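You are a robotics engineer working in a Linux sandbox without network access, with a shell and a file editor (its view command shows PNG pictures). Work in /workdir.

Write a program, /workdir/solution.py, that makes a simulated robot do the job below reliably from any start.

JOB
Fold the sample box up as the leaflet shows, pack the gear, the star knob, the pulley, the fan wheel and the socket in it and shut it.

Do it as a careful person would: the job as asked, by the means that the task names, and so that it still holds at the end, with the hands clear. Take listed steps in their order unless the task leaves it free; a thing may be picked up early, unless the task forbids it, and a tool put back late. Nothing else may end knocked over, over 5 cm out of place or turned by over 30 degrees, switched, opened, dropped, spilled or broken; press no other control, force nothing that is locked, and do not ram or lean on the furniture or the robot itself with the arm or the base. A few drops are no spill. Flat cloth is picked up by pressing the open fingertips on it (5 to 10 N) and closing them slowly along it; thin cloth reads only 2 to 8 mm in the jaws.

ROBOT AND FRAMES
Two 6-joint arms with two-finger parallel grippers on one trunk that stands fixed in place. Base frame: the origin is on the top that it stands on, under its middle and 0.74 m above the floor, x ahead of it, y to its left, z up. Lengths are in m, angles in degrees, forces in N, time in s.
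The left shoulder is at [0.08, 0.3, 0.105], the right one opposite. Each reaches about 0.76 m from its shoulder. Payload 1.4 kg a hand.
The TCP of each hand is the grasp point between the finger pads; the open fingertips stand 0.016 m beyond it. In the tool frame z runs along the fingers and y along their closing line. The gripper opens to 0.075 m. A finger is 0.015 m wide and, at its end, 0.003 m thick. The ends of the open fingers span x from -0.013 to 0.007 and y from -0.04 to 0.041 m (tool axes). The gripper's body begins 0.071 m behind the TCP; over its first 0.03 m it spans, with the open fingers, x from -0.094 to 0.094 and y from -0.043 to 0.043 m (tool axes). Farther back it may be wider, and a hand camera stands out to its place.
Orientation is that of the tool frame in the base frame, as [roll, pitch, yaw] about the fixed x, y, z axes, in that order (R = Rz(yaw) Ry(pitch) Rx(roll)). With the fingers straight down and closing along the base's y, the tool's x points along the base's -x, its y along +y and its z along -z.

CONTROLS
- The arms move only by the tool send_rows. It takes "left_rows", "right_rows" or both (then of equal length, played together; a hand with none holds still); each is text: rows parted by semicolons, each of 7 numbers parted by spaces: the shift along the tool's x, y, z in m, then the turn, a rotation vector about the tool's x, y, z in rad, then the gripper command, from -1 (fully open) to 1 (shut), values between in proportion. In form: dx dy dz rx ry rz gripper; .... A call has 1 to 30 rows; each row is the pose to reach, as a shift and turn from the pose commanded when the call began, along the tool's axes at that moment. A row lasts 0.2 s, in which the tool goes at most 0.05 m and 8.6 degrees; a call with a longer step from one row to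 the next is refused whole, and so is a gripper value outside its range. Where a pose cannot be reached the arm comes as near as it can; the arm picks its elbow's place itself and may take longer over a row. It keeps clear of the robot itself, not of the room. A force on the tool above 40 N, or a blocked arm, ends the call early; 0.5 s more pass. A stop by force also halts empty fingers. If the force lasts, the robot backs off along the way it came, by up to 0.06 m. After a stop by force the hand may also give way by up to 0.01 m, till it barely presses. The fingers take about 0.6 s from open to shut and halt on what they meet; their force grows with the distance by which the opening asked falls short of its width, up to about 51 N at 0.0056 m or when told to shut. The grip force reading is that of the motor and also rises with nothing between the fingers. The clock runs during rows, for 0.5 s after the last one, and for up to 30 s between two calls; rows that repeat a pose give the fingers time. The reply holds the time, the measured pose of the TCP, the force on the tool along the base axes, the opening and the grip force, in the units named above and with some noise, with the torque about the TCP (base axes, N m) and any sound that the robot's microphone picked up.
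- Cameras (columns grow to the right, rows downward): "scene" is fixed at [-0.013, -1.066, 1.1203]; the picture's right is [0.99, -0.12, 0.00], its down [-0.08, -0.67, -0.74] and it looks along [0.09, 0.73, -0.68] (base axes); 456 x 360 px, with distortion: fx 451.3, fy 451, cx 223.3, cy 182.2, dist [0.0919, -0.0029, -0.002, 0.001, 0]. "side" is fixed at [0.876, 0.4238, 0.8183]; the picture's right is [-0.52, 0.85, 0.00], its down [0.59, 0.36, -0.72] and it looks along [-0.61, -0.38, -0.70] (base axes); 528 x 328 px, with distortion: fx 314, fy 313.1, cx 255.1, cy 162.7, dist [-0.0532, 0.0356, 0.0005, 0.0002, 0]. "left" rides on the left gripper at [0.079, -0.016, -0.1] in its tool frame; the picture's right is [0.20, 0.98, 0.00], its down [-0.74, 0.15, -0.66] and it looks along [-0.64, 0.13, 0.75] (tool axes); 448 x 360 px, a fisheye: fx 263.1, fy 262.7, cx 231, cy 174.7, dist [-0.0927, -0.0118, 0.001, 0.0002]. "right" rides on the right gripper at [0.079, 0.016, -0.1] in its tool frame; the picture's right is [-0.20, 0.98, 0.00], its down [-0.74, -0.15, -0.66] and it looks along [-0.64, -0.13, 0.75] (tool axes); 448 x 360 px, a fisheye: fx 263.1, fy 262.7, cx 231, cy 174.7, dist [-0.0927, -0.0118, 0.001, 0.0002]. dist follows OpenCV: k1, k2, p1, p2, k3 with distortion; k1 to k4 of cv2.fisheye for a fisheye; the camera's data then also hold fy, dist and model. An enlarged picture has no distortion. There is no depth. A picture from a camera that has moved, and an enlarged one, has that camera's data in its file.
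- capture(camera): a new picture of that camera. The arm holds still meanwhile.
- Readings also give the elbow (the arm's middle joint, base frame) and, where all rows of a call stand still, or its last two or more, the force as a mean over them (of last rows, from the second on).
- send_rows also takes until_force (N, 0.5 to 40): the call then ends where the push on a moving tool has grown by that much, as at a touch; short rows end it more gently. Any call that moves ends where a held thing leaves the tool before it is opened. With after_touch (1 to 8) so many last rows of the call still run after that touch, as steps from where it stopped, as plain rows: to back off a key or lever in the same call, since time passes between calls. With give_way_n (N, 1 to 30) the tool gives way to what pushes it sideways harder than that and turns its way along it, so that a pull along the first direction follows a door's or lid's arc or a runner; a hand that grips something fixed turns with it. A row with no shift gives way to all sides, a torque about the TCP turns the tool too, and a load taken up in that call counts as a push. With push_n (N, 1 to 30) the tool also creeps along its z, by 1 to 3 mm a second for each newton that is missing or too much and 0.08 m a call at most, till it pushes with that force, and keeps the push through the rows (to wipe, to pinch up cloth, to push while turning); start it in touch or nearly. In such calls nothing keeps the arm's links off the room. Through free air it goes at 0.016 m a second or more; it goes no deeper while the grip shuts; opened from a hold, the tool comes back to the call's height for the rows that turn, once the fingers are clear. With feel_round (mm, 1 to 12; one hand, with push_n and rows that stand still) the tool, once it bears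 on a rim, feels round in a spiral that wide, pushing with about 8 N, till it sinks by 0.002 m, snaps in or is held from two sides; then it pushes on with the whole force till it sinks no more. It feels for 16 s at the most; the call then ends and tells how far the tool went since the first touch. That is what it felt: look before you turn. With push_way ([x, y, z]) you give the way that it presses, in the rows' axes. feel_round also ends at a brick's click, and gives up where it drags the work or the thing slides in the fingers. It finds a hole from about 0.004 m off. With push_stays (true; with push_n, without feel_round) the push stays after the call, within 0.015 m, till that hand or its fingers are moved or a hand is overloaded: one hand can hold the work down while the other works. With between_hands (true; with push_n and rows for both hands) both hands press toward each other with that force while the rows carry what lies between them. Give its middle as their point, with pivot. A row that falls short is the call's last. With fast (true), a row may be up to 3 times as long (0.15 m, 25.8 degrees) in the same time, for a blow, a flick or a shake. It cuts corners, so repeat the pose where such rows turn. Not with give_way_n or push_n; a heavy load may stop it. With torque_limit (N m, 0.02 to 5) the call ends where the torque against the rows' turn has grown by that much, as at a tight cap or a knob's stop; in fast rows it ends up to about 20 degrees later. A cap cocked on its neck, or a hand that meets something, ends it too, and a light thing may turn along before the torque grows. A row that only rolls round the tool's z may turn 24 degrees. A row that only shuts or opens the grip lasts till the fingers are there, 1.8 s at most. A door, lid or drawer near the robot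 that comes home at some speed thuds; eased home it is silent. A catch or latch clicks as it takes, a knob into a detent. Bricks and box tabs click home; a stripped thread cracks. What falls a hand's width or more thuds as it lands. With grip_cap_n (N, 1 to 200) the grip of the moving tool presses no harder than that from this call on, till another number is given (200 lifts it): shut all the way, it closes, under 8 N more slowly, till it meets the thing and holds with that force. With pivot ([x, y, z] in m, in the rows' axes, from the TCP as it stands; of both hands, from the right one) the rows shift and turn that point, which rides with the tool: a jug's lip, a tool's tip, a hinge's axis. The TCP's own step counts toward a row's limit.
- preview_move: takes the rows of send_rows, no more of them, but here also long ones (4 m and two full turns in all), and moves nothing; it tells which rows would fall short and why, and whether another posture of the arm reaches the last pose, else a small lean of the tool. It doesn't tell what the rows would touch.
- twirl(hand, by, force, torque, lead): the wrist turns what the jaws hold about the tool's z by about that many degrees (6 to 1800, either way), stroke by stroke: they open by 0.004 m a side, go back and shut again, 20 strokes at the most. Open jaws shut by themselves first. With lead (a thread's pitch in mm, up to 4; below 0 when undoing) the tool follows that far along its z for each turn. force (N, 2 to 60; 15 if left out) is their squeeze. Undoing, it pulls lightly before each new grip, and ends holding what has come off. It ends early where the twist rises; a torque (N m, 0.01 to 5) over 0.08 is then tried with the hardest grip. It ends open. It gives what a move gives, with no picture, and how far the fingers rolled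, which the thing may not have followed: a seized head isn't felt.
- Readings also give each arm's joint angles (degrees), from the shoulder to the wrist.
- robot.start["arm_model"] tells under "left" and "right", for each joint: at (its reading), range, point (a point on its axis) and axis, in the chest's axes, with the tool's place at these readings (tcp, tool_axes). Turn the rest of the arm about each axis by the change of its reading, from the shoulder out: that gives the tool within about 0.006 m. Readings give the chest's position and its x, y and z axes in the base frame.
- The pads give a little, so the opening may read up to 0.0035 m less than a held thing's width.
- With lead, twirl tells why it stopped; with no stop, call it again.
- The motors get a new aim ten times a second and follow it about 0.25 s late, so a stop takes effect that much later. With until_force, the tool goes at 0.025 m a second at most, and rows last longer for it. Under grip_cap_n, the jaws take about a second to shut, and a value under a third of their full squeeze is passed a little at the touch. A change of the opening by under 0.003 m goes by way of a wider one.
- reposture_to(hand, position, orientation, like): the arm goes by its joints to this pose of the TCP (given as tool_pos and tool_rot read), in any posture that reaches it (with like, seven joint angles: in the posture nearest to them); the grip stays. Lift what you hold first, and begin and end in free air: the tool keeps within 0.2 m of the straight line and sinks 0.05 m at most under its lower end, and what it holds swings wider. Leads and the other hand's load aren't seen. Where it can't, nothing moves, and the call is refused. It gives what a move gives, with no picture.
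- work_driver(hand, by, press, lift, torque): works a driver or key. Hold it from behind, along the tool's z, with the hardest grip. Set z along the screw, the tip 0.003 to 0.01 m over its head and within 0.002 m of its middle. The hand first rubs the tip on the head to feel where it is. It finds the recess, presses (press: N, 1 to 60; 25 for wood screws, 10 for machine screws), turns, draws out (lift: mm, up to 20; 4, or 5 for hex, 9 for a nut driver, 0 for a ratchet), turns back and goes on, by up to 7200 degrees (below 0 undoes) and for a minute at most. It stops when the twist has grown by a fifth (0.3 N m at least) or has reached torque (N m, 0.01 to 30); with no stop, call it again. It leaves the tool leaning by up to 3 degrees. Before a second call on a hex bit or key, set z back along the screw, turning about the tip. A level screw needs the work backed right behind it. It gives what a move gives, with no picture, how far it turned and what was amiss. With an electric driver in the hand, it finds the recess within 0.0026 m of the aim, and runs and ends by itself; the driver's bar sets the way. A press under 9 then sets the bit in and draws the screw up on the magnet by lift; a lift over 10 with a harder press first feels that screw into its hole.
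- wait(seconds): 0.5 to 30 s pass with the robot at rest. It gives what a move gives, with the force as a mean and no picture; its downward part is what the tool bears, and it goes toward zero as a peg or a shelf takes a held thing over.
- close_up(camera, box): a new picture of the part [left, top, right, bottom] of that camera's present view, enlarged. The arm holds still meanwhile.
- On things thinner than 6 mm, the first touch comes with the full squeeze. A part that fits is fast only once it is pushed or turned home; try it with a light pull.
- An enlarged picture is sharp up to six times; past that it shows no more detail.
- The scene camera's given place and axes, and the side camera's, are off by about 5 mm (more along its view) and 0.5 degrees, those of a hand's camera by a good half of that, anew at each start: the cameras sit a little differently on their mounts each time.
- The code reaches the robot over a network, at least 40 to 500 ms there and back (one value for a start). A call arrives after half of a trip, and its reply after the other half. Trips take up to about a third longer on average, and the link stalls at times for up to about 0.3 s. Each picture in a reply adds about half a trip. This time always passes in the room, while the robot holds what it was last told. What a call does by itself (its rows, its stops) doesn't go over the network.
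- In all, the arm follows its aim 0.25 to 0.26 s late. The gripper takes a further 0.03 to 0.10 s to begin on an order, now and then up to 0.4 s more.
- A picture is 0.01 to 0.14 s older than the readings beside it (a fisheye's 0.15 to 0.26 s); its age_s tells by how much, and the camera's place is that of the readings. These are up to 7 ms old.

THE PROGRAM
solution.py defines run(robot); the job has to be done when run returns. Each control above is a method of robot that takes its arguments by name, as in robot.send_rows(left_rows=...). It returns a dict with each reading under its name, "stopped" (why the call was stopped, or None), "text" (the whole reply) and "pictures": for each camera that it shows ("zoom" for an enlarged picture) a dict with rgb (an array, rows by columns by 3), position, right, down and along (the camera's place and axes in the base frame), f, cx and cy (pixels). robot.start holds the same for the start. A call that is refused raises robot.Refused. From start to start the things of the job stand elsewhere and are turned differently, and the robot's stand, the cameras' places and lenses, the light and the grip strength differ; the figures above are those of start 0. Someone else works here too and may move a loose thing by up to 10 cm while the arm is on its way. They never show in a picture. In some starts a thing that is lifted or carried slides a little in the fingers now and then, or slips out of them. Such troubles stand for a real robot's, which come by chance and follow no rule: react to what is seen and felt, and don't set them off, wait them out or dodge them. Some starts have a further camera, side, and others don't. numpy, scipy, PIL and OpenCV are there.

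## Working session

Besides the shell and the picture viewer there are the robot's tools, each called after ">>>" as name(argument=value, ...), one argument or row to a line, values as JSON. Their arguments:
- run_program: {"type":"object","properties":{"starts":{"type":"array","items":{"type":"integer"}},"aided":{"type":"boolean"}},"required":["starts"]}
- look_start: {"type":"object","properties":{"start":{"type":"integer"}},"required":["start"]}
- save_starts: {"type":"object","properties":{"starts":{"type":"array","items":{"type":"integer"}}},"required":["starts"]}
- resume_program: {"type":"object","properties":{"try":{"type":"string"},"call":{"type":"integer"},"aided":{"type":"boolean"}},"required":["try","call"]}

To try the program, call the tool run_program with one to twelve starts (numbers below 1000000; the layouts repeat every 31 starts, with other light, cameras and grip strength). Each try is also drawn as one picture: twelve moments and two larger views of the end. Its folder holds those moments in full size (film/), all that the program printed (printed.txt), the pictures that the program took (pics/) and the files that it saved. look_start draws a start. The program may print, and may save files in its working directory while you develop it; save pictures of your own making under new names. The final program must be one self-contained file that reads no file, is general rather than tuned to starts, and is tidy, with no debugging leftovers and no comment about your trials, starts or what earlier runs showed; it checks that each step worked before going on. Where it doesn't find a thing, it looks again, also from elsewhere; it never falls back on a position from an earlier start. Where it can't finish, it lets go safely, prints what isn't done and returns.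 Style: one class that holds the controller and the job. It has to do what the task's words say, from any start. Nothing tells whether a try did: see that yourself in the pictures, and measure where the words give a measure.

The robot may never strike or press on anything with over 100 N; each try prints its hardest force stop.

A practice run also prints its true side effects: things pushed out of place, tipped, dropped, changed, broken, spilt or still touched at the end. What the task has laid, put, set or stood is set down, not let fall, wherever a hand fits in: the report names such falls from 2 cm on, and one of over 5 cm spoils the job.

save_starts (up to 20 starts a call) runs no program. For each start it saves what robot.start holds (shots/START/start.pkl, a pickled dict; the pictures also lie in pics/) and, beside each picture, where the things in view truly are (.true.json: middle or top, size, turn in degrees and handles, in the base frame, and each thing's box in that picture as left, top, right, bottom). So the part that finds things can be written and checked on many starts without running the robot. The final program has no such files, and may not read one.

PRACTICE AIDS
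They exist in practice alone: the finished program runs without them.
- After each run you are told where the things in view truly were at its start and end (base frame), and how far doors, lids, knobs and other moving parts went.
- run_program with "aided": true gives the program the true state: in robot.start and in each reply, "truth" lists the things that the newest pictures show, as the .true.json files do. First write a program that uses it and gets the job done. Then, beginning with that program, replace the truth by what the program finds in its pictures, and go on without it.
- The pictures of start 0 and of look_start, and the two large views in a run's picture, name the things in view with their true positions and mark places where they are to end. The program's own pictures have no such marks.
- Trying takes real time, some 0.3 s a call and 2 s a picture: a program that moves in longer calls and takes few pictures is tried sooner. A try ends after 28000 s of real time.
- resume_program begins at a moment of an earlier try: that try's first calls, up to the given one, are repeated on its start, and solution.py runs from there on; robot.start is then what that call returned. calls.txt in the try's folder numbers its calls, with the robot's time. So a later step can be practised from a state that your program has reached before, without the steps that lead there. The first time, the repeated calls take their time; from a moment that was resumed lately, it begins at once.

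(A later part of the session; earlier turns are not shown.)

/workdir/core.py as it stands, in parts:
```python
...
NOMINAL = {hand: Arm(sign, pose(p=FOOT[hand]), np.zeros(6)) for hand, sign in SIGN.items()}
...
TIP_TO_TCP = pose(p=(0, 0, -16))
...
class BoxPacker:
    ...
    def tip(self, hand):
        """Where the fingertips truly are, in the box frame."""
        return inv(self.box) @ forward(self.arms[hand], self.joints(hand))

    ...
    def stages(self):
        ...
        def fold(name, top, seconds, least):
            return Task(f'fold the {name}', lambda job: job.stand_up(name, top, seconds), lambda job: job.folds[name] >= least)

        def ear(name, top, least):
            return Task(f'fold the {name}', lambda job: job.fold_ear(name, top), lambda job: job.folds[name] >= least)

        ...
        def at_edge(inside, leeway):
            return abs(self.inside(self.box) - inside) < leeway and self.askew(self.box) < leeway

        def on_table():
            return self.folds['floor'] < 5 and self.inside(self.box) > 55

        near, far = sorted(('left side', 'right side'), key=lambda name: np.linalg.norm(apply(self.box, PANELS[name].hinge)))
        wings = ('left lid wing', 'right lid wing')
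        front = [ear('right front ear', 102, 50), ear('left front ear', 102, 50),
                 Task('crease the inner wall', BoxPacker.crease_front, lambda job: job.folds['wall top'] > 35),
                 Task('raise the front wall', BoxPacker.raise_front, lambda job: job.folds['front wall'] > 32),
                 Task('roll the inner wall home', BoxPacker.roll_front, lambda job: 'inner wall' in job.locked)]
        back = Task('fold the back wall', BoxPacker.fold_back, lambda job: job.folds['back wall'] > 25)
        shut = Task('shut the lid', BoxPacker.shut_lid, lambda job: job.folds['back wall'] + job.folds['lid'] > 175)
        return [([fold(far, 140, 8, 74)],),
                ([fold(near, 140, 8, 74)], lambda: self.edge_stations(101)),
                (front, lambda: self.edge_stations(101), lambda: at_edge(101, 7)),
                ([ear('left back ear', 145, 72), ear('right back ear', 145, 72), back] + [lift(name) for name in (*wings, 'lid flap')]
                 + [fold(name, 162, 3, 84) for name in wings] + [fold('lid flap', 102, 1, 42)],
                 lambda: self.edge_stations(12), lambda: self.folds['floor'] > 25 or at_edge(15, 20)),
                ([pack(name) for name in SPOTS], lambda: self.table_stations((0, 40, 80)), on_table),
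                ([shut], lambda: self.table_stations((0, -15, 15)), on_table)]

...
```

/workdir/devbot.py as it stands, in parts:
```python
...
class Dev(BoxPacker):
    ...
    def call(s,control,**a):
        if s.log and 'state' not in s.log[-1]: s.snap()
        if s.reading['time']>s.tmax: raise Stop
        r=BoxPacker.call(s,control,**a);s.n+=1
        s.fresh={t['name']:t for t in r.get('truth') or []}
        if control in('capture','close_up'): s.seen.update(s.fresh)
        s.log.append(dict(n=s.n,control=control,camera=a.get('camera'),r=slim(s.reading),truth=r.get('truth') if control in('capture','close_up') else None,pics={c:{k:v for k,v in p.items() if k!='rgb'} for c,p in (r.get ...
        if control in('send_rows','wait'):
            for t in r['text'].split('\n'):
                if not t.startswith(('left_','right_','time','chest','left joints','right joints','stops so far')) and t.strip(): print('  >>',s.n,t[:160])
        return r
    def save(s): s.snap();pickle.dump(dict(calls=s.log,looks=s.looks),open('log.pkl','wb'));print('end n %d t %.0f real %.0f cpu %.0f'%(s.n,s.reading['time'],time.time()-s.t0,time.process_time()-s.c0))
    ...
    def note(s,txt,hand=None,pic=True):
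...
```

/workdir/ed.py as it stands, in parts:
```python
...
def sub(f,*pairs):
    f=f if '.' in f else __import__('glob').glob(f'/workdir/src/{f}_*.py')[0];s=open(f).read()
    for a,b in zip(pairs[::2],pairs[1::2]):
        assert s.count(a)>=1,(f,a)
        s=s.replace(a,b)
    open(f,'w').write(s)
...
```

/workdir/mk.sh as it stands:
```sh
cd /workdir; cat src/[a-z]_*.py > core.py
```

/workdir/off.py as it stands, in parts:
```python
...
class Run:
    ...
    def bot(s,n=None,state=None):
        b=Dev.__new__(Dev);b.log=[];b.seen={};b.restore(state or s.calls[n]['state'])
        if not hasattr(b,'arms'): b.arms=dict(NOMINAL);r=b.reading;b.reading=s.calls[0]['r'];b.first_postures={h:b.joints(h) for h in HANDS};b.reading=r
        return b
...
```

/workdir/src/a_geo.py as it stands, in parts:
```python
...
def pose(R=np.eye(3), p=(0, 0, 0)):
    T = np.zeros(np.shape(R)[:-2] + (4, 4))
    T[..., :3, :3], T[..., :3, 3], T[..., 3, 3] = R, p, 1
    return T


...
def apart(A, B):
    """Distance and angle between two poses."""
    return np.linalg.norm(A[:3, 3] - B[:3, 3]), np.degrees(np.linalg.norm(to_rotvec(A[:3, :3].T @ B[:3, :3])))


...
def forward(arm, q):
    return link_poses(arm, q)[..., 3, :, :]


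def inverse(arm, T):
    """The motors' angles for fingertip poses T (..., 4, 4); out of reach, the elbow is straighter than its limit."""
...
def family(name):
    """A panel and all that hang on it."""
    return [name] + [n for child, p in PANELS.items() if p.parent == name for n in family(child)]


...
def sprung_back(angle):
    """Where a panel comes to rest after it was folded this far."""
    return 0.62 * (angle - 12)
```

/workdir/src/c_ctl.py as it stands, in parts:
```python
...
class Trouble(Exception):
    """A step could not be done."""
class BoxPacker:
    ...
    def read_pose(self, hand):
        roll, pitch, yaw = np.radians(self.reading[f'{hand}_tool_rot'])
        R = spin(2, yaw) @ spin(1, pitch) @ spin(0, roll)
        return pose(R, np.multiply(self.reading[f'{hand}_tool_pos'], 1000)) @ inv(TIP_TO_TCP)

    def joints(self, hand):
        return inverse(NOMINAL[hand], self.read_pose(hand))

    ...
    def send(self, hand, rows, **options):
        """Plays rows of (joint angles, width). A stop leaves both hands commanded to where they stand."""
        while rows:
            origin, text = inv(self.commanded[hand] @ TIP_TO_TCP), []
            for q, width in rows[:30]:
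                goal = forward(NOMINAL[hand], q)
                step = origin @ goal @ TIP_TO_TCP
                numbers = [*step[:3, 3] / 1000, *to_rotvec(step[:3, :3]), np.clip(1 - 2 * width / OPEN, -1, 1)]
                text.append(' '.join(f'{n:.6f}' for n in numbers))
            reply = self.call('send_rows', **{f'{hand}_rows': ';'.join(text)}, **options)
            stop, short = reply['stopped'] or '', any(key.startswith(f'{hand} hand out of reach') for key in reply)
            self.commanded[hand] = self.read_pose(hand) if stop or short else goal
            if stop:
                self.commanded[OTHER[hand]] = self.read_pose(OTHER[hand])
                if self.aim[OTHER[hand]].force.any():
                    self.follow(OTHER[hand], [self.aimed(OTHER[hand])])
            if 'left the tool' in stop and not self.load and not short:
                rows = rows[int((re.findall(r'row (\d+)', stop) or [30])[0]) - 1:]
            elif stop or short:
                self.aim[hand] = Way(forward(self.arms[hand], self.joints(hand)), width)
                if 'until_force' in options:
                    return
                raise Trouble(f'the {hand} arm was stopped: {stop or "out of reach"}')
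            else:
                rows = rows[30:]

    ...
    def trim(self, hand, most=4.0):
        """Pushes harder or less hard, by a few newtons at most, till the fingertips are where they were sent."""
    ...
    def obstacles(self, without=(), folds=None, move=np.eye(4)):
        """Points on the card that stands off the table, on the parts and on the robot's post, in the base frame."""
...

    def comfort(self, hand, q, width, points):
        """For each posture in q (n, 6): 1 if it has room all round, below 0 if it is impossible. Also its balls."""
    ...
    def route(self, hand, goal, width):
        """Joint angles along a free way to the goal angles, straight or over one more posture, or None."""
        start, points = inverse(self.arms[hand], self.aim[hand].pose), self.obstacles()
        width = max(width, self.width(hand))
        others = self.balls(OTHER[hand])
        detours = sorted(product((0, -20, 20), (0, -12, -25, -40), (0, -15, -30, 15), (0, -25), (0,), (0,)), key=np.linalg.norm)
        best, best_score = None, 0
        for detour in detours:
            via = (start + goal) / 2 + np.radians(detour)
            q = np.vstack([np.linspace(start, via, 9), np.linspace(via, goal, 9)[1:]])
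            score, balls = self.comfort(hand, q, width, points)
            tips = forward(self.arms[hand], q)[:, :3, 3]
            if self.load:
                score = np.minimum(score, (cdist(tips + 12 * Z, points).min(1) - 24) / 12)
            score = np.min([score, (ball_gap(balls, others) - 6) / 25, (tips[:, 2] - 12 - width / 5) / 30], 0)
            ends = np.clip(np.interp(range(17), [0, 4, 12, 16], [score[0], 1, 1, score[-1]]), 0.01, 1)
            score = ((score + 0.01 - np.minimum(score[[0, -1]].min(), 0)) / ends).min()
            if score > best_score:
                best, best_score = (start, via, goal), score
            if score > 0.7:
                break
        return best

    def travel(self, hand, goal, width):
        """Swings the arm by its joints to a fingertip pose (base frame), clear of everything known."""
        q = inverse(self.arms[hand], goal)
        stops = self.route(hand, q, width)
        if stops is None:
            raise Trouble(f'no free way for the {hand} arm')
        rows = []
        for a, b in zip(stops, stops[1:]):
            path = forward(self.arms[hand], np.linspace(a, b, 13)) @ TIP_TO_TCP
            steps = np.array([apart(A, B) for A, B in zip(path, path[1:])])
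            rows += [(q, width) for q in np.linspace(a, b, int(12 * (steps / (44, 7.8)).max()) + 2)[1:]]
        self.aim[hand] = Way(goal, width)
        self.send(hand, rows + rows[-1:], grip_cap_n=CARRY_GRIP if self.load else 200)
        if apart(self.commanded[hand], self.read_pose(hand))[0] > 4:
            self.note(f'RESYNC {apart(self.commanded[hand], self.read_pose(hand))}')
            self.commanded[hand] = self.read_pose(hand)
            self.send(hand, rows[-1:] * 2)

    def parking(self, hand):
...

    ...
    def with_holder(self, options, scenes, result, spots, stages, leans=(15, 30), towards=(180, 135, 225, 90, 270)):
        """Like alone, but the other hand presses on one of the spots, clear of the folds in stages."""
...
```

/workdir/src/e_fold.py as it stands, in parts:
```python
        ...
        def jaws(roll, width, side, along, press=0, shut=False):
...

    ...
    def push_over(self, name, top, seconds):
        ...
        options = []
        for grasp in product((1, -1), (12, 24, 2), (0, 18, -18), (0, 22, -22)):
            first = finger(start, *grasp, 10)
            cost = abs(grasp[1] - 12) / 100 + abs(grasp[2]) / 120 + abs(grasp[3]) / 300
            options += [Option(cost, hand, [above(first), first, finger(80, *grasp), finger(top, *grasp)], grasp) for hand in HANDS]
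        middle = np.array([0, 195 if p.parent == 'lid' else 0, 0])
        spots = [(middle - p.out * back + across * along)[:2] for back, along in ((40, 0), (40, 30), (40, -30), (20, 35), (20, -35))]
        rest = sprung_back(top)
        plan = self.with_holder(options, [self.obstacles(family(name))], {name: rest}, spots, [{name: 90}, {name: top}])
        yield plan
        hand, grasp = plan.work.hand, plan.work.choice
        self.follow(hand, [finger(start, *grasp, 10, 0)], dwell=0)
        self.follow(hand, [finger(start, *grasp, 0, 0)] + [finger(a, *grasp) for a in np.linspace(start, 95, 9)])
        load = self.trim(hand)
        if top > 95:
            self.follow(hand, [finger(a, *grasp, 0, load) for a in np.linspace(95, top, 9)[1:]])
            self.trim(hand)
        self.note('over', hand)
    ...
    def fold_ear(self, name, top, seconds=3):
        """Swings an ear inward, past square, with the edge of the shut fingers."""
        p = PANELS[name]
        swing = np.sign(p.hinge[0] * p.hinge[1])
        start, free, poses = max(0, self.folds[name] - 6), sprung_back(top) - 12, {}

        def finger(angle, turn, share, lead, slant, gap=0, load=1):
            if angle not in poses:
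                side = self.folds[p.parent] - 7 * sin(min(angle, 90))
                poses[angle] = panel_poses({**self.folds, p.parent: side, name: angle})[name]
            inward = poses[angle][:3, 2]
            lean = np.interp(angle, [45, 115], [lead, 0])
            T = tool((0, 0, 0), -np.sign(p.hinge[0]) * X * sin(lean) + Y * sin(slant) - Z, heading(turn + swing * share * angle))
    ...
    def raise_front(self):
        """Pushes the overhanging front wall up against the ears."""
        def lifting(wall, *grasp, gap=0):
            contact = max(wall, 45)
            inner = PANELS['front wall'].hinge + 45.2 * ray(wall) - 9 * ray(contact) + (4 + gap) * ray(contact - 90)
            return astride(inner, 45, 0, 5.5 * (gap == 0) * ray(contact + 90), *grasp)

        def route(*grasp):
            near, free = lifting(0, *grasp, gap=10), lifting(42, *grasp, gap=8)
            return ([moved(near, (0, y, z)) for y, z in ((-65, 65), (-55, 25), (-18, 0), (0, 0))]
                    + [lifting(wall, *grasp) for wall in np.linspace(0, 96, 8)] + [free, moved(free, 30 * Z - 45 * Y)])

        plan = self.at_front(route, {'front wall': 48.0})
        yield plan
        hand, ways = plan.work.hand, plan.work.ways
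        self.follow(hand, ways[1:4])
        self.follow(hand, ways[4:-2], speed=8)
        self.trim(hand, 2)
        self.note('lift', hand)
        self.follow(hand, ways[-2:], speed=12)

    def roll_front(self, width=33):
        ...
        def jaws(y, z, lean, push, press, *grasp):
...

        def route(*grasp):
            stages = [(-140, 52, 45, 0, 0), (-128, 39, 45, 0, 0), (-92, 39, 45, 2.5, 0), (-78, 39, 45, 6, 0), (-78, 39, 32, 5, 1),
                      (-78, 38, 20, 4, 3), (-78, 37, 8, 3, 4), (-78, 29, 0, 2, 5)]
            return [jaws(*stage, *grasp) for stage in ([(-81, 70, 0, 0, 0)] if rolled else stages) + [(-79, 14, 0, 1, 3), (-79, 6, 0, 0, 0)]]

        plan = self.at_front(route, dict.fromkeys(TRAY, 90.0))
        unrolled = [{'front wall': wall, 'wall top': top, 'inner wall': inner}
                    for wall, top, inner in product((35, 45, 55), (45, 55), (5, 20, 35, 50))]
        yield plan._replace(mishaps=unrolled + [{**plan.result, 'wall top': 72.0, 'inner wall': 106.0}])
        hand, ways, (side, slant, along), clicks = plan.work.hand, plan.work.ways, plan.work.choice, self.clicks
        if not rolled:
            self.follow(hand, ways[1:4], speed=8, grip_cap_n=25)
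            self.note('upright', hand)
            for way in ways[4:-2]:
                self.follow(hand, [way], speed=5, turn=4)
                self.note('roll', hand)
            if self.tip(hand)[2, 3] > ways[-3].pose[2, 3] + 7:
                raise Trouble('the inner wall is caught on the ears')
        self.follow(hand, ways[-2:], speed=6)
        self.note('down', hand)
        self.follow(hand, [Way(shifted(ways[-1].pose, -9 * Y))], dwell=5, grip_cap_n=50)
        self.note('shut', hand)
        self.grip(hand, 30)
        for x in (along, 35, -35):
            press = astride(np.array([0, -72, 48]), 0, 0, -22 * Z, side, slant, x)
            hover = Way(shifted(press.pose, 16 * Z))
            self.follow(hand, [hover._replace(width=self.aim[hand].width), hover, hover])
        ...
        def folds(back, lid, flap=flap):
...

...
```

```bash
cd /workdir; sed -n 52,78p runs/052_start18/dev.txt | cut -c1-200; sed -n 215,235p runs/052_start18/calls.txt | cut -c1-200; cat off.py; python3 - <<'E'
import pickle,numpy as np
L=pickle.load(open('/workdir/runs/052_start18/log.pkl','rb'))
for c in L['calls'][218:]:
    r=c['r'];print(c['n'],c['control'],r['time'],r['left_tool_pos'],r['left_joint angles'],r['left_ft_force'],r['right_tool_pos'],[k for k in r if len(k)>25])
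E
```

```text
182 look  | err box [0.9 -0.4] -0.2  share 0.86 cpu 0.1
187 look  | err box [0.6 0.5] -0.0 ls+3 share 0.81 cpu 0.1
  holder l z -2.8 lean 29 F [-2.6 3.8 19.2]
190 bend r at [1.3 -119 9.3] lag [-1.3 2.6 -1.4] F [5.5 -3.8 2.4] w 9.9 iw=10 rfe=57 wt=100
194 look iw=2 wt=51 | err box [0.6 0.6] -0.1 ls+4 share 0.87 cpu 0.2
== MARK 194 crease the inner wall t=338 cpu=13
  plan fw m0.80: r (-1, 30, 0) | l stay [0.3 50]
198 look  | err box [0.6 0.8] -0.2 ls+4 share 0.74 cpu 0.1
  holder l z -2.7 lean 29 F [-2.8 2.2 18.9]
204 lift r at [0.8 -79 35] lag [-0.8 0.1 5.0] F [-2.3 -1.5 0.1] w 0.0 fw=92 lfe=104 rfe=105 rs=67 wt=39
208 look fw=49 lfe=69 ls=68 | err box [0.5 1.3] -0.1 wt+8 lfe-14 rs+5 ls+7 share 0.68 cpu 0.2
== MARK 208 raise the front wall t=356 cpu=14
  plan ls rs lfe rfe fw wt iw m0.80: r (-1, 30, 0) | l stay [0.2 50]
212 look rfe=69 | err box [1.4 1.3] -0.1 wt+6 lfe-13 rfe-16 share 0.78 cpu 0.1
  holder l z -2.4 lean 29 F [-2.3 2.9 17.4]
214 upright r at [0.7 -62 53] lag [-0.7 -6.0 -0.7] F [0.2 -7.6 2.1] w 33.2 fw=96 lfe=115 rfe=115 rs=71 wt=47
216 roll r at [1.3 -60 52] lag [-1.3 -5.4 -1.5] F [-0.3 -5.7 2.5] w 32.8 lfe=123 rfe=123 rs=73 wt=57
218 roll r at [1.5 -59 51] lag [-1.5 -4.4 -5.1] F [-2.8 -7.2 11.8] w 32.8 iw=5 lfe=127 rfe=128 rs=75 wt=60
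220 roll r at [1.3 -59 50] lag [-1.3 -3.0 -8.9] F [-3.7 -6.6 23] w 32.7 iw=7 lfe=130 rfe=130 wt=62
222 roll r at [-0.9 -59 45] lag [0.9 -2.7 -14.8] F [-5.7 -4.9 37] w 32.7 lfe=132 rfe=132 rs=78 wt=64
228 look fw=55 iw=2 lfe=79 ls=78 rfe=79 wt=51 | err box [0.9 1.6] -0.0 fw-5 lfe-22 rfe-23 rs-4 share 0.75 cpu 0.3
roll the inner wall home: the inner wall is caught on the ears
228 station [304 -13.8] 45 merit 1.00 
  plan ls rs lfe rfe fw wt iw m0.80: r (-1, 30, 0) | l (180, 30, -50) [0.0 50]
229 RESYNC (np.float64(15.37957752442353), np.float64(1.9342513308379718)) 
231 RESYNC (np.float64(32.3505884929923), np.float64(8.844288250308889)) 
Traceback (most recent call last):
215 364.9 s send_rows
216 365.2 s close_up
217 367.1 s send_rows
218 367.4 s close_up
219 369.2 s send_rows
220 369.5 s close_up
221 371.2 s send_rows
222 371.5 s close_up
223 374.5 s send_rows
224 377.5 s send_rows
225 377.7 s close_up
226 378.1 s close_up
227 378.6 s capture
228 379.0 s capture
229 382.5 s send_rows
230 383.7 s send_rows
231 385.9 s send_rows
"offline access to a logged run"
from devbot import *
import glob
from PIL import Image
class Run:
    def __init__(s,name):
        s.dir=f'/workdir/runs/{name}';L=pickle.load(open(s.dir+'/log.pkl','rb'));s.calls={l['n']:l for l in L['calls']};s.looks=L['looks']
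        fs=sorted((f for f in glob.glob(s.dir+'/pics/*.png') if '/000_' not in f),key=lambda f:int(os.path.basename(f).split('_')[0]));ns=[n for n,l in s.calls.items() if n and l['pics']];s.files=dict(zip(ns[::-1],fs[::-1]))
    def picture(s,n,cam=None):
        l=s.calls[n];cam=cam or list(l['pics'])[0];f=s.files[n] if n else f'{s.dir}/pics/000_{cam}.png';assert cam in f
        return {**l['pics'][cam],'rgb':np.array(Image.open(f).convert('RGB'))}
    def bot(s,n=None,state=None):
        b=Dev.__new__(Dev);b.log=[];b.seen={};b.restore(state or s.calls[n]['state'])
        if not hasattr(b,'arms'): b.arms=dict(NOMINAL);r=b.reading;b.reading=s.calls[0]['r'];b.first_postures={h:b.joints(h) for h in HANDS};b.reading=r
        return b
    def view(s,b,n):
        l=s.calls[n];b.reading=l['r'];return b.view_of(l['camera'],s.picture(n))
    def shots(s,a,z): return [n for n in range(a+1,z+1) if s.calls[n]['control'] in('capture','close_up')]
    def truth(s,a,z):
        T={}
        for n in s.shots(a,z): T.update({t['name']:t for t in s.calls[n]['truth'] or []})
        return T
def draw(view,poses,scale=2,reach=4,img=None):
    im=cv2.resize(view.picture['rgb'] if img is None else img,None,fx=scale,fy=scale,interpolation=cv2.INTER_CUBIC)
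    dark=cv2.resize(np.uint8(view.range<np.inf),None,fx=scale,fy=scale,interpolation=cv2.INTER_NEAREST)>0;im[dark]=im[dark]*.7+(0,0,40)
    e=visible_edges(view,poses);m,c=find_edges(view,e,reach)
    for p,k,o,d in zip(pixels(view,e.points),c,e.outer,m):
        cv2.circle(im,tuple(int(x) for x in (p+.5)*scale-.5),1,((0,255,0) if o else (0,255,255)) if k>.5 and abs(d)<2.2 else (255,0,0) if o else (255,0,255),-1)
    return im
def sheet(ims,cols,out,size=(448,360)):
    ims=[cv2.resize(i,size,interpolation=cv2.INTER_AREA) for i in ims];ims+=[ims[0]*0]*(-len(ims)%cols)
    Image.fromarray(np.vstack([np.hstack(ims[i:i+cols]) for i in range(0,len(ims),cols)])).save(out)
218 close_up 367.1 [0.2651, 0.0367, 0.0098] [62.1, -0.2, 0.0, 140.0, 12.2, 95.0, -82.5] [-3.5, 3.2, 19.1] [0.348, -0.0686, 0.0628] ["right joints allow a turn about the tool's z of"]
219 send_rows 369.2 [0.2651, 0.0367, 0.0097] [62.1, -0.2, 0.0, 140.0, 12.2, 95.0, -82.5] [-2.9, 1.8, 19.2] [0.3465, -0.0675, 0.0625] ["right joints allow a turn about the tool's z of"]
220 close_up 369.2 [0.2651, 0.0367, 0.0097] [62.1, -0.2, 0.0, 140.0, 12.2, 95.0, -82.5] [-2.9, 1.8, 19.2] [0.3465, -0.0675, 0.0625] ["right joints allow a turn about the tool's z of"]
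221 send_rows 371.2 [0.2651, 0.0367, 0.0098] [62.1, -0.2, 0.0, 140.0, 12.2, 95.0, -82.5] [-2.6, 1.9, 17.8] [0.3444, -0.0678, 0.0583] ["right joints allow a turn about the tool's z of"]
222 close_up 371.2 [0.2651, 0.0367, 0.0098] [62.1, -0.2, 0.0, 140.0, 12.2, 95.0, -82.5] [-2.6, 1.9, 17.8] [0.3444, -0.0678, 0.0583] ["right joints allow a turn about the tool's z of"]
223 send_rows 374.5 [0.2698, 0.0316, 0.0155] [62.1, -0.5, 0.0, 139.9, 10.6, 95.8, -82.7] [-1.4, 2.0, 3.0] [0.3421, -0.0775, 0.1195] ["right joints allow a turn about the tool's z of"]
224 send_rows 377.5 [0.2773, 0.0194, 0.1094] [62.9, -11.0, 0.0, 129.8, 24.5, 97.7, -83.6] [1.6, -2.8, -1.7] [0.3422, -0.0775, 0.1196] ["left joints allow a turn about the tool's z of"]
225 close_up 377.5 [0.2773, 0.0194, 0.1094] [62.9, -11.0, 0.0, 129.8, 24.5, 97.7, -83.6] [1.6, -2.8, -1.7] [0.3422, -0.0775, 0.1196] ["left joints allow a turn about the tool's z of"]
226 close_up 377.5 [0.2773, 0.0194, 0.1094] [62.9, -11.0, 0.0, 129.8, 24.5, 97.7, -83.6] [1.6, -2.8, -1.7] [0.3422, -0.0775, 0.1196] ["left joints allow a turn about the tool's z of"]
227 capture 377.5 [0.2773, 0.0194, 0.1094] [62.9, -11.0, 0.0, 129.8, 24.5, 97.7, -83.6] [1.6, -2.8, -1.7] [0.3422, -0.0775, 0.1196] ["left joints allow a turn about the tool's z of"]
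228 capture 377.5 [0.2773, 0.0194, 0.1094] [62.9, -11.0, 0.0, 129.8, 24.5, 97.7, -83.6] [1.6, -2.8, -1.7] [0.3422, -0.0775, 0.1196] ["left joints allow a turn about the tool's z of"]
229 send_rows 382.5 [0.2773, 0.0194, 0.1099] [62.9, -11.1, 0.0, 129.8, 24.4, 97.7, -83.6] [1.4, -1.4, -0.9] [0.331, -0.3664, 0.1649] ["right joints allow a turn about the tool's z of"]
230 send_rows 383.7 [0.2772, 0.0194, 0.1099] [62.9, -11.1, 0.0, 129.8, 24.4, 97.7, -83.6] [0.7, -0.6, -0.3] [0.3258, -0.3652, 0.151] ["right joints allow a turn about the tool's z of"]
231 send_rows 385.9 [0.2753, 0.0191, 0.1104] [60.6, -7.6, 0.0, 122.8, 27.5, 96.5, -45.3] [-0.6, 0.7, -0.2] [0.3258, -0.3651, 0.1509] ["left joints allow a turn about the tool's z of"]
```

```bash
cd /workdir; python3 - <<'E'
from off import *
for name in ['052_start0','052_start3','052_start12','052_start5']:
    R=Run(name);out=[]
    for n,l in R.calls.items():
        if l['control']=='send_rows' and 'state' in l:
            b=R.bot(n)
            for h in HANDS:
                if not b.aim[h].force.any() and b.aim[h].pose[2,3]>55:
                    out.append((n,h[0],*apart(b.commanded[h],b.read_pose(h))))
    d=np.array([o[2:] for o in out]);print(name,np.percentile(d[:,0],[50,90,99]).round(2).tolist(),np.percentile(d[:,1],[50,90,99]).round(2).tolist(),[(o[0],o[1],round(o[2],1),round(o[3],1)) for o in out if o[2]>2.5][:14])
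R=Run('052_start0')
for n in range(15,35):
    l=R.calls[n];r=l['r']
    if l['control']=='send_rows':print(n,r['time'],r['left_tool_pos'],r['left_joint angles'],r['right_tool_pos'],r['right_joint angles'],r['left_ft_force'])
b=R.bot(34);q0=b.joints('right');q1=inverse(b.arms['right'],b.parking('right'))
print(np.degrees(q0),np.degrees(q1))
q=np.linspace(q0,q1,9);print(b.comfort('right',q,75,b.obstacles())[0],forward(b.arms['right'],q)[:,:3,3])
E
```

```text
052_start0 [1.47, 1.83, 3.64] [0.33, 0.41, 0.46] [(1, 'l', np.float64(3.6), np.float64(0.4)), (2, 'l', np.float64(3.6), np.float64(0.4)), (5, 'l', np.float64(2.9), np.float64(0.3))]
052_start3 [1.08, 2.01, 35.26] [0.24, 0.48, 7.53] [(216, 'l', np.float64(40.0), np.float64(8.9)), (243, 'l', np.float64(25.4), np.float64(5.6)), (270, 'l', np.float64(35.0), np.float64(7.4)), (297, 'l', np.float64(33.2), np.float64(7.4)), (324, 'l', np.float64(26.0), np.float64(5.8)), (351, 'l', np.float64(32.9), np.float64(7.4)), (378, 'l', np.float64(47.4), np.float64(9.7))]
052_start12 [0.99, 1.63, 33.87] [0.25, 0.51, 7.31] [(220, 'l', np.float64(39.1), np.float64(8.1)), (247, 'l', np.float64(33.9), np.float64(6.7)), (274, 'l', np.float64(33.2), np.float64(7.1)), (301, 'l', np.float64(32.9), np.float64(6.9)), (328, 'l', np.float64(33.1), np.float64(7.0)), (355, 'l', np.float64(33.1), np.float64(7.3)), (382, 'l', np.float64(45.8), np.float64(9.3))]
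052_start5 [1.26, 2.95, 3.26] [0.26, 0.4, 0.53] [(21, 'l', np.float64(3.4), np.float64(0.3)), (22, 'l', np.float64(3.3), np.float64(0.3)), (24, 'l', np.float64(3.2), np.float64(0.3)), (26, 'l', np.float64(3.2), np.float64(0.3)), (28, 'l', np.float64(3.2), np.float64(0.3)), (30, 'l', np.float64(3.2), np.float64(0.3)), (32, 'l', np.float64(3.2), np.float64(0.2)), (34, 'l', np.float64(3.2), np.float64(0.2)), (36, 'l', np.float64(3.2), np.float64(0.2)), (38, 'l', np.float64(3.2), np.float64(0.2)), (146, 'l', np.float64(3.0), np.float64(0.2)), (159, 'r', np.float64(3.0), np.float64(0.3)), (160, 'r', np.float64(2.9), np.float64(0.3)), (164, 'r', np.float64(2.8), np.float64(0.3))]
15 22.4 [0.1859, -0.0456, 0.1096] [71.3, 27.6, 0.0, 72.8, 81.8, 106.6, 67.2] [0.3236, -0.3673, 0.1557] [-11.5, -8.8, 0.0, 105.7, 63.1, 91.5, -12.3] [-1.3, 5.4, -2.1]
17 25.7 [0.2056, 0.046, 0.0834] [35.8, -19.2, 0.0, 147.4, 19.1, 60.2, 86.7] [0.3236, -0.3673, 0.1557] [-11.5, -8.8, 0.0, 105.7, 63.1, 91.4, -12.3] [1.9, -0.8, 1.3]
19 28.8 [0.3261, 0.3725, 0.154] [-12.7, -7.9, 0.0, 105.2, 62.8, 90.5, -13.6] [0.3236, -0.3672, 0.1557] [-11.5, -8.8, 0.0, 105.7, 63.1, 91.4, -12.3] [-1.4, -0.7, -0.6]
20 29.8 [0.3246, 0.3673, 0.1552] [-11.4, -8.6, 0.0, 105.6, 63.0, 91.4, -12.6] [0.3236, -0.3673, 0.1557] [-11.5, -8.8, 0.0, 105.7, 63.1, 91.4, -12.3] [1.9, 0.9, 0.3]
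21 35.0 [0.3246, 0.3672, 0.1552] [-11.4, -8.6, 0.0, 105.6, 63.0, 91.4, -12.6] [0.191, -0.055, 0.077] [46.7, -25.7, 0.0, 145.6, 31.3, 50.5, -104.5] [1.7, 1.1, 0.0]
23 37.5 [0.3246, 0.3672, 0.1553] [-11.4, -8.6, 0.0, 105.6, 63.0, 91.4, -12.6] [0.1971, 0.0126, 0.1082] [64.8, 21.0, 0.0, 82.5, 78.6, 73.3, -67.9] [1.7, 0.7, -0.1]
25 40.6 [0.3246, 0.3672, 0.1553] [-11.4, -8.6, 0.0, 105.6, 63.0, 91.4, -12.6] [0.2223, -0.1169, 0.0753] [25.9, -18.7, 0.0, 138.2, 38.0, 47.7, -34.1] [0.3, 0.8, -0.2]
27 42.8 [0.3245, 0.3672, 0.1553] [-11.4, -8.6, 0.0, 105.6, 63.0, 91.4, -12.6] [0.1414, -0.0507, 0.083] [76.0, -31.0, 0.0, 144.3, 24.9, 91.9, -17.3] [0.6, 0.9, 0.1]
29 46.0 [0.3245, 0.3672, 0.1553] [-11.4, -8.6, 0.0, 105.6, 63.0, 91.4, -12.6] [0.1588, 0.0251, 0.1148] [67.2, 20.3, 0.0, 82.8, 76.9, 90.3, 54.5] [0.0, 0.8, -0.1]
31 48.9 [0.3245, 0.3671, 0.1553] [-11.3, -8.6, 0.0, 105.6, 63.0, 91.4, -12.6] [0.1613, -0.0512, 0.0849] [40.1, -24.7, 0.0, 149.9, 24.1, 58.0, 82.8] [0.4, 0.3, 0.8]
33 52.4 [0.3245, 0.3671, 0.1553] [-11.4, -8.6, 0.0, 105.6, 63.0, 91.4, -12.6] [0.0622, -0.0953, 0.1075] [116.4, -22.1, 0.0, 131.3, 71.3, 137.0, 106.1] [-0.3, 0.9, -0.5]
[116 -22 131 71 137 106] [-11.8 -8.5 106 63 91 -12.9]
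[0.5 -0.7 0.9 1.0 1.0 1.0 1.0 1.0 1.0] [[73 -90 97]
 [112 -98 96]
 [150 -111 97]
 [189 -130 102]
 [228 -157 107]
 [264 -194 115]
 [296 -242 122]
 [320 -301 131]
 [330 -370 140]]
```

```bash
cd /workdir; cat ed.py
python3 - <<'E'
from ed import *
sub('c','''        """Plays rows of (joint angles, width). A stop leaves both hands commanded to where they stand."""
        while rows:
''','''        """Plays rows of (joint angles, width). A stop leaves both hands commanded to where they stand."""
        while rows:
            start = inverse(NOMINAL[hand], self.commanded[hand])
            length, angle = apart(self.commanded[hand] @ TIP_TO_TCP, forward(NOMINAL[hand], rows[0][0]) @ TIP_TO_TCP)
            if length > 48 or angle > 8.3:
                rows = [(q, rows[0][1]) for q in np.linspace(start, rows[0][0], int(max(length / 20, angle / 4)) + 2)[1:-1]] + rows
''',
'''        best, best_score = None, 0
        for detour in detours:
            via = (start + goal) / 2 + np.radians(detour)
''','''        vias = [(start + goal) / 2 + np.radians(detour) for detour in detours]
        vias += [start + t * (goal - start) + self.dice.normal(0, 0.35, 6) for t in self.dice.uniform(0, 1, 200)]
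        best, best_score = None, 0
        for via in vias:
''',
'''        q = inverse(self.arms[hand], goal)
        stops = self.route(hand, q, width)
''','''        distance, angle = apart(self.commanded[hand], self.read_pose(hand))
        if distance > 9 or angle > 2.5:
            self.note(f'RESYNC {distance} {angle}')
            self.commanded[hand] = self.read_pose(hand)
            self.aim[hand] = self.aim[hand]._replace(pose=self.box @ self.tip(hand))
        stops = self.route(hand, inverse(self.arms[hand], goal), width)
''',
'''        if apart(self.commanded[hand], self.read_pose(hand))[0] > 4:
            self.note(f'RESYNC {apart(self.commanded[hand], self.read_pose(hand))}')
            self.commanded[hand] = self.read_pose(hand)
            self.send(hand, rows[-1:] * 2)
''','')
sub('e','''        plan = self.with_holder(options, [self.obstacles(family(name))], {name: rest}, spots, [{name: 90}, {name: top}])
''','''        result = {**dict.fromkeys(family(name), -6.0), name: rest}
        plan = self.with_holder(options, [self.obstacles(family(name))], result, spots, [{name: 90}, {name: top}])
''',
'max(0, self.folds[name] - 6), sprung_back(top) - 12','self.folds[name] - 6, sprung_back(top) - 12',
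'''            stages = [(-140, 52, 45, 0, 0), (-128, 39, 45, 0, 0), (-92, 39, 45, 2.5, 0), (-78, 39, 45, 6, 0), (-78, 39, 32, 5, 1),
                      (-78, 38, 20, 4, 3), (-78, 37, 8, 3, 4), (-78, 29, 0, 2, 5)]
            return [jaws(*stage, *grasp) for stage in ([(-81, 70, 0, 0, 0)] if rolled else stages) + [(-79, 14, 0, 1, 3), (-79, 6, 0, 0, 0)]]
''','''            stages = [(-142, 56, 45, 0, 0), (-130, 46, 45, 0, 0), (-98, 46, 45, 1.5, 0), (-81.5, 41, 45, 2.5, 1), (-82, 41, 30, 2, 2),
                      (-83, 41, 15, 1.5, 3), (-84, 41, 4, 1, 4), (-84.5, 38, 0, 1, 5), (-85, 33, 0, 1, 5), (-84, 28, 0, 1, 5)]
            return [jaws(*stage, *grasp) for stage in ([(-81, 70, 0, 0, 0)] if rolled else stages) + [(-80, 14, 0, 2, 3), (-79, 6, 0, 0, 0)]]
''',
'''            self.note('upright', hand)
''','''            self.trim(hand, 2)
            self.note('upright', hand)
''',
'''                self.note('roll', hand)
            if self.tip(hand)[2, 3] > ways[-3].pose[2, 3] + 7:
                raise Trouble('the inner wall is caught on the ears')
''','''                self.note('roll', hand)
                if self.tip(hand)[2, 3] > way.pose[2, 3] + 7:
                    raise Trouble('the inner wall is caught on the ears')
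''')
sub('g',"fold(far, 140, 8, 74)","fold(far, 147, 12, 78)","fold(near, 140, 8, 74)","fold(near, 147, 12, 78)",
"ear('right front ear', 102, 50), ear('left front ear', 102, 50)","ear('right front ear', 135, 64), ear('left front ear', 135, 64)")
s=open('devbot.py').read()
s=s.replace("""        if control in('send_rows','wait'):
            for t in r['text'].split('\\n'):
                if not t.startswith(('left_','right_','time','chest','left joints','right joints','stops so far')) and t.strip(): print('  >>',s.n,t[:160])""",
"""        for t in r['text'].split('\\n'):
            if not t.startswith(('left_','right_','time','chest','left joints','right joints','stops so far')) and t.strip() and (control in('send_rows','wait') or 'command' in t or 'heard' in t or 'force' in t): print('  >>',s.n,t[:160])""")
open('devbot.py','w').write(s)
E
sh mk.sh; cat mock.py; timeout 500 python3 mock.py 0 2>&1 | tail -5
```

```text
"edit helpers"
def sub(f,*pairs):
    f=f if '.' in f else __import__('glob').glob(f'/workdir/src/{f}_*.py')[0];s=open(f).read()
    for a,b in zip(pairs[::2],pairs[1::2]):
        assert s.count(a)>=1,(f,a)
        s=s.replace(a,b)
    open(f,'w').write(s)
def cut(f,a,b,new):
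    "replace from the text a up to (not including) the text b (None: the end)"
    f=f if '.' in f else __import__('glob').glob(f'/workdir/src/{f}_*.py')[0];s=open(f).read();i=s.index(a);j=s.index(b,i+1) if b else len(s)
    open(f,'w').write(s[:i]+new+s[j:])
from devbot import *
from scipy.spatial.transform import Rotation as Ro
class Refused(Exception): pass
class Mock:
    Refused=Refused
    def __init__(s,start):
        s.start=pickle.load(open(f'/workdir/shots/{start}/start.pkl','rb'));s.r={k:v for k,v in s.start.items() if k.startswith(('left','right','time'))};s.r.update(stopped=None,text='',heard='click, click',left_grasp_force=10,right_grasp_force=10);s.calls=0
    def send_rows(s,**a):
        s.calls+=1
        for h in HANDS:
            if h+'_rows' not in a: continue
            T0=pose(Ro.from_euler('xyz',s.r[h+'_tool_rot'],degrees=True).as_matrix(),s.r[h+'_tool_pos']);P=np.eye(4);rows=[np.array(r.split(),float) for r in a[h+'_rows'].split(';')];assert len(rows)<=30
            for r in rows:
                T=nudge(r[:6]);d,w=apart(P,T);P=T
                if d>.05 or w>8.6: raise Refused(f'step {d} {w}')
            T=T0@T;s.r[h+'_tool_pos']=list(T[:3,3]);s.r[h+'_tool_rot']=list(Ro.from_matrix(T[:3,:3]).as_euler('xyz',degrees=True))
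            cap=s.__dict__[h]=a.get('grip_cap_n',s.__dict__.get(h,200))
            s.r[h+'_width']=(1-r[6])*.0375 if r[6]<1 else {11:.068,13:.068,25:.002,CARRY_GRIP:.038}.get(cap,0)
        s.r['time']+=.2*len(rows)+.8;return dict(s.r)
    def wait(s,seconds): s.r['time']+=seconds;return dict(s.r)
class MockDev(Dev):
    pics=0;quiet=False
    def look(s,*a,**k): MockDev.pics+=3
    def note(s,txt,hand=None):
        if txt.startswith('station'): print('   ',txt)
    def snap(s): pass
    def save(s): print('end t %.0f calls %d pics %d cpu %.0f'%(s.robot.r['time'],s.robot.calls,MockDev.pics,time.process_time()-s.c0))
    def shoot(s,*a): MockDev.pics+=1
    def spot_part(s,*a): return True
def truth0(start):
    tr={}
    for c in('scene','side','left','right'):
        f=f'/workdir/shots/{start}/pics/000_{c}.true.json'
        if os.path.exists(f): tr.update({t['name']:t for t in json.load(open(f))['things']})
    return tr
def setup(b,start):
    tr=truth0(start);b.box=true_box(tr,b.folds)[0]
    b.outward,b.edge={23:(heading(0),379.),30:(heading(0),475.)}.get(start,(heading(-45),325.))
    b.parts={k:Part(np.r_[np.array(t['centre'][:2])*1e3,8],t['yaw']) for k,t in tr.items() if k in SPOTS}
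    t=tr.get('sample board') or dict(centre=np.mean([tr[k]['centre'] for k in SPOTS if k!='socket']+[tr['socket']['centre']]*2,0),yaw=tr['gear']['yaw']);b.board=np.float32(apply(flat_pose(*np.array(t['centre'][:2])*1e3,t['yaw']),[(85,125,0),(-85,125,0),(-85,-125,0),(85,-125,0)])[:,:2])
if __name__=='__main__':
    for st in map(int,sys.argv[1:]):
        m=Mock(st);b=MockDev(m);setup(b,st);print('START',st,b.box[:2,3],'%.0f'%bearing(b.box[:,0]));MockDev.pics=0;b.go()
  holder r z 27.8 lean 39 F [-1.5 0.8 -0.2]
== MARK 280 shut the lid t=732 cpu=19
DONE
end t 737 calls 272 pics 217 cpu 19
DONE after shut the lid
```

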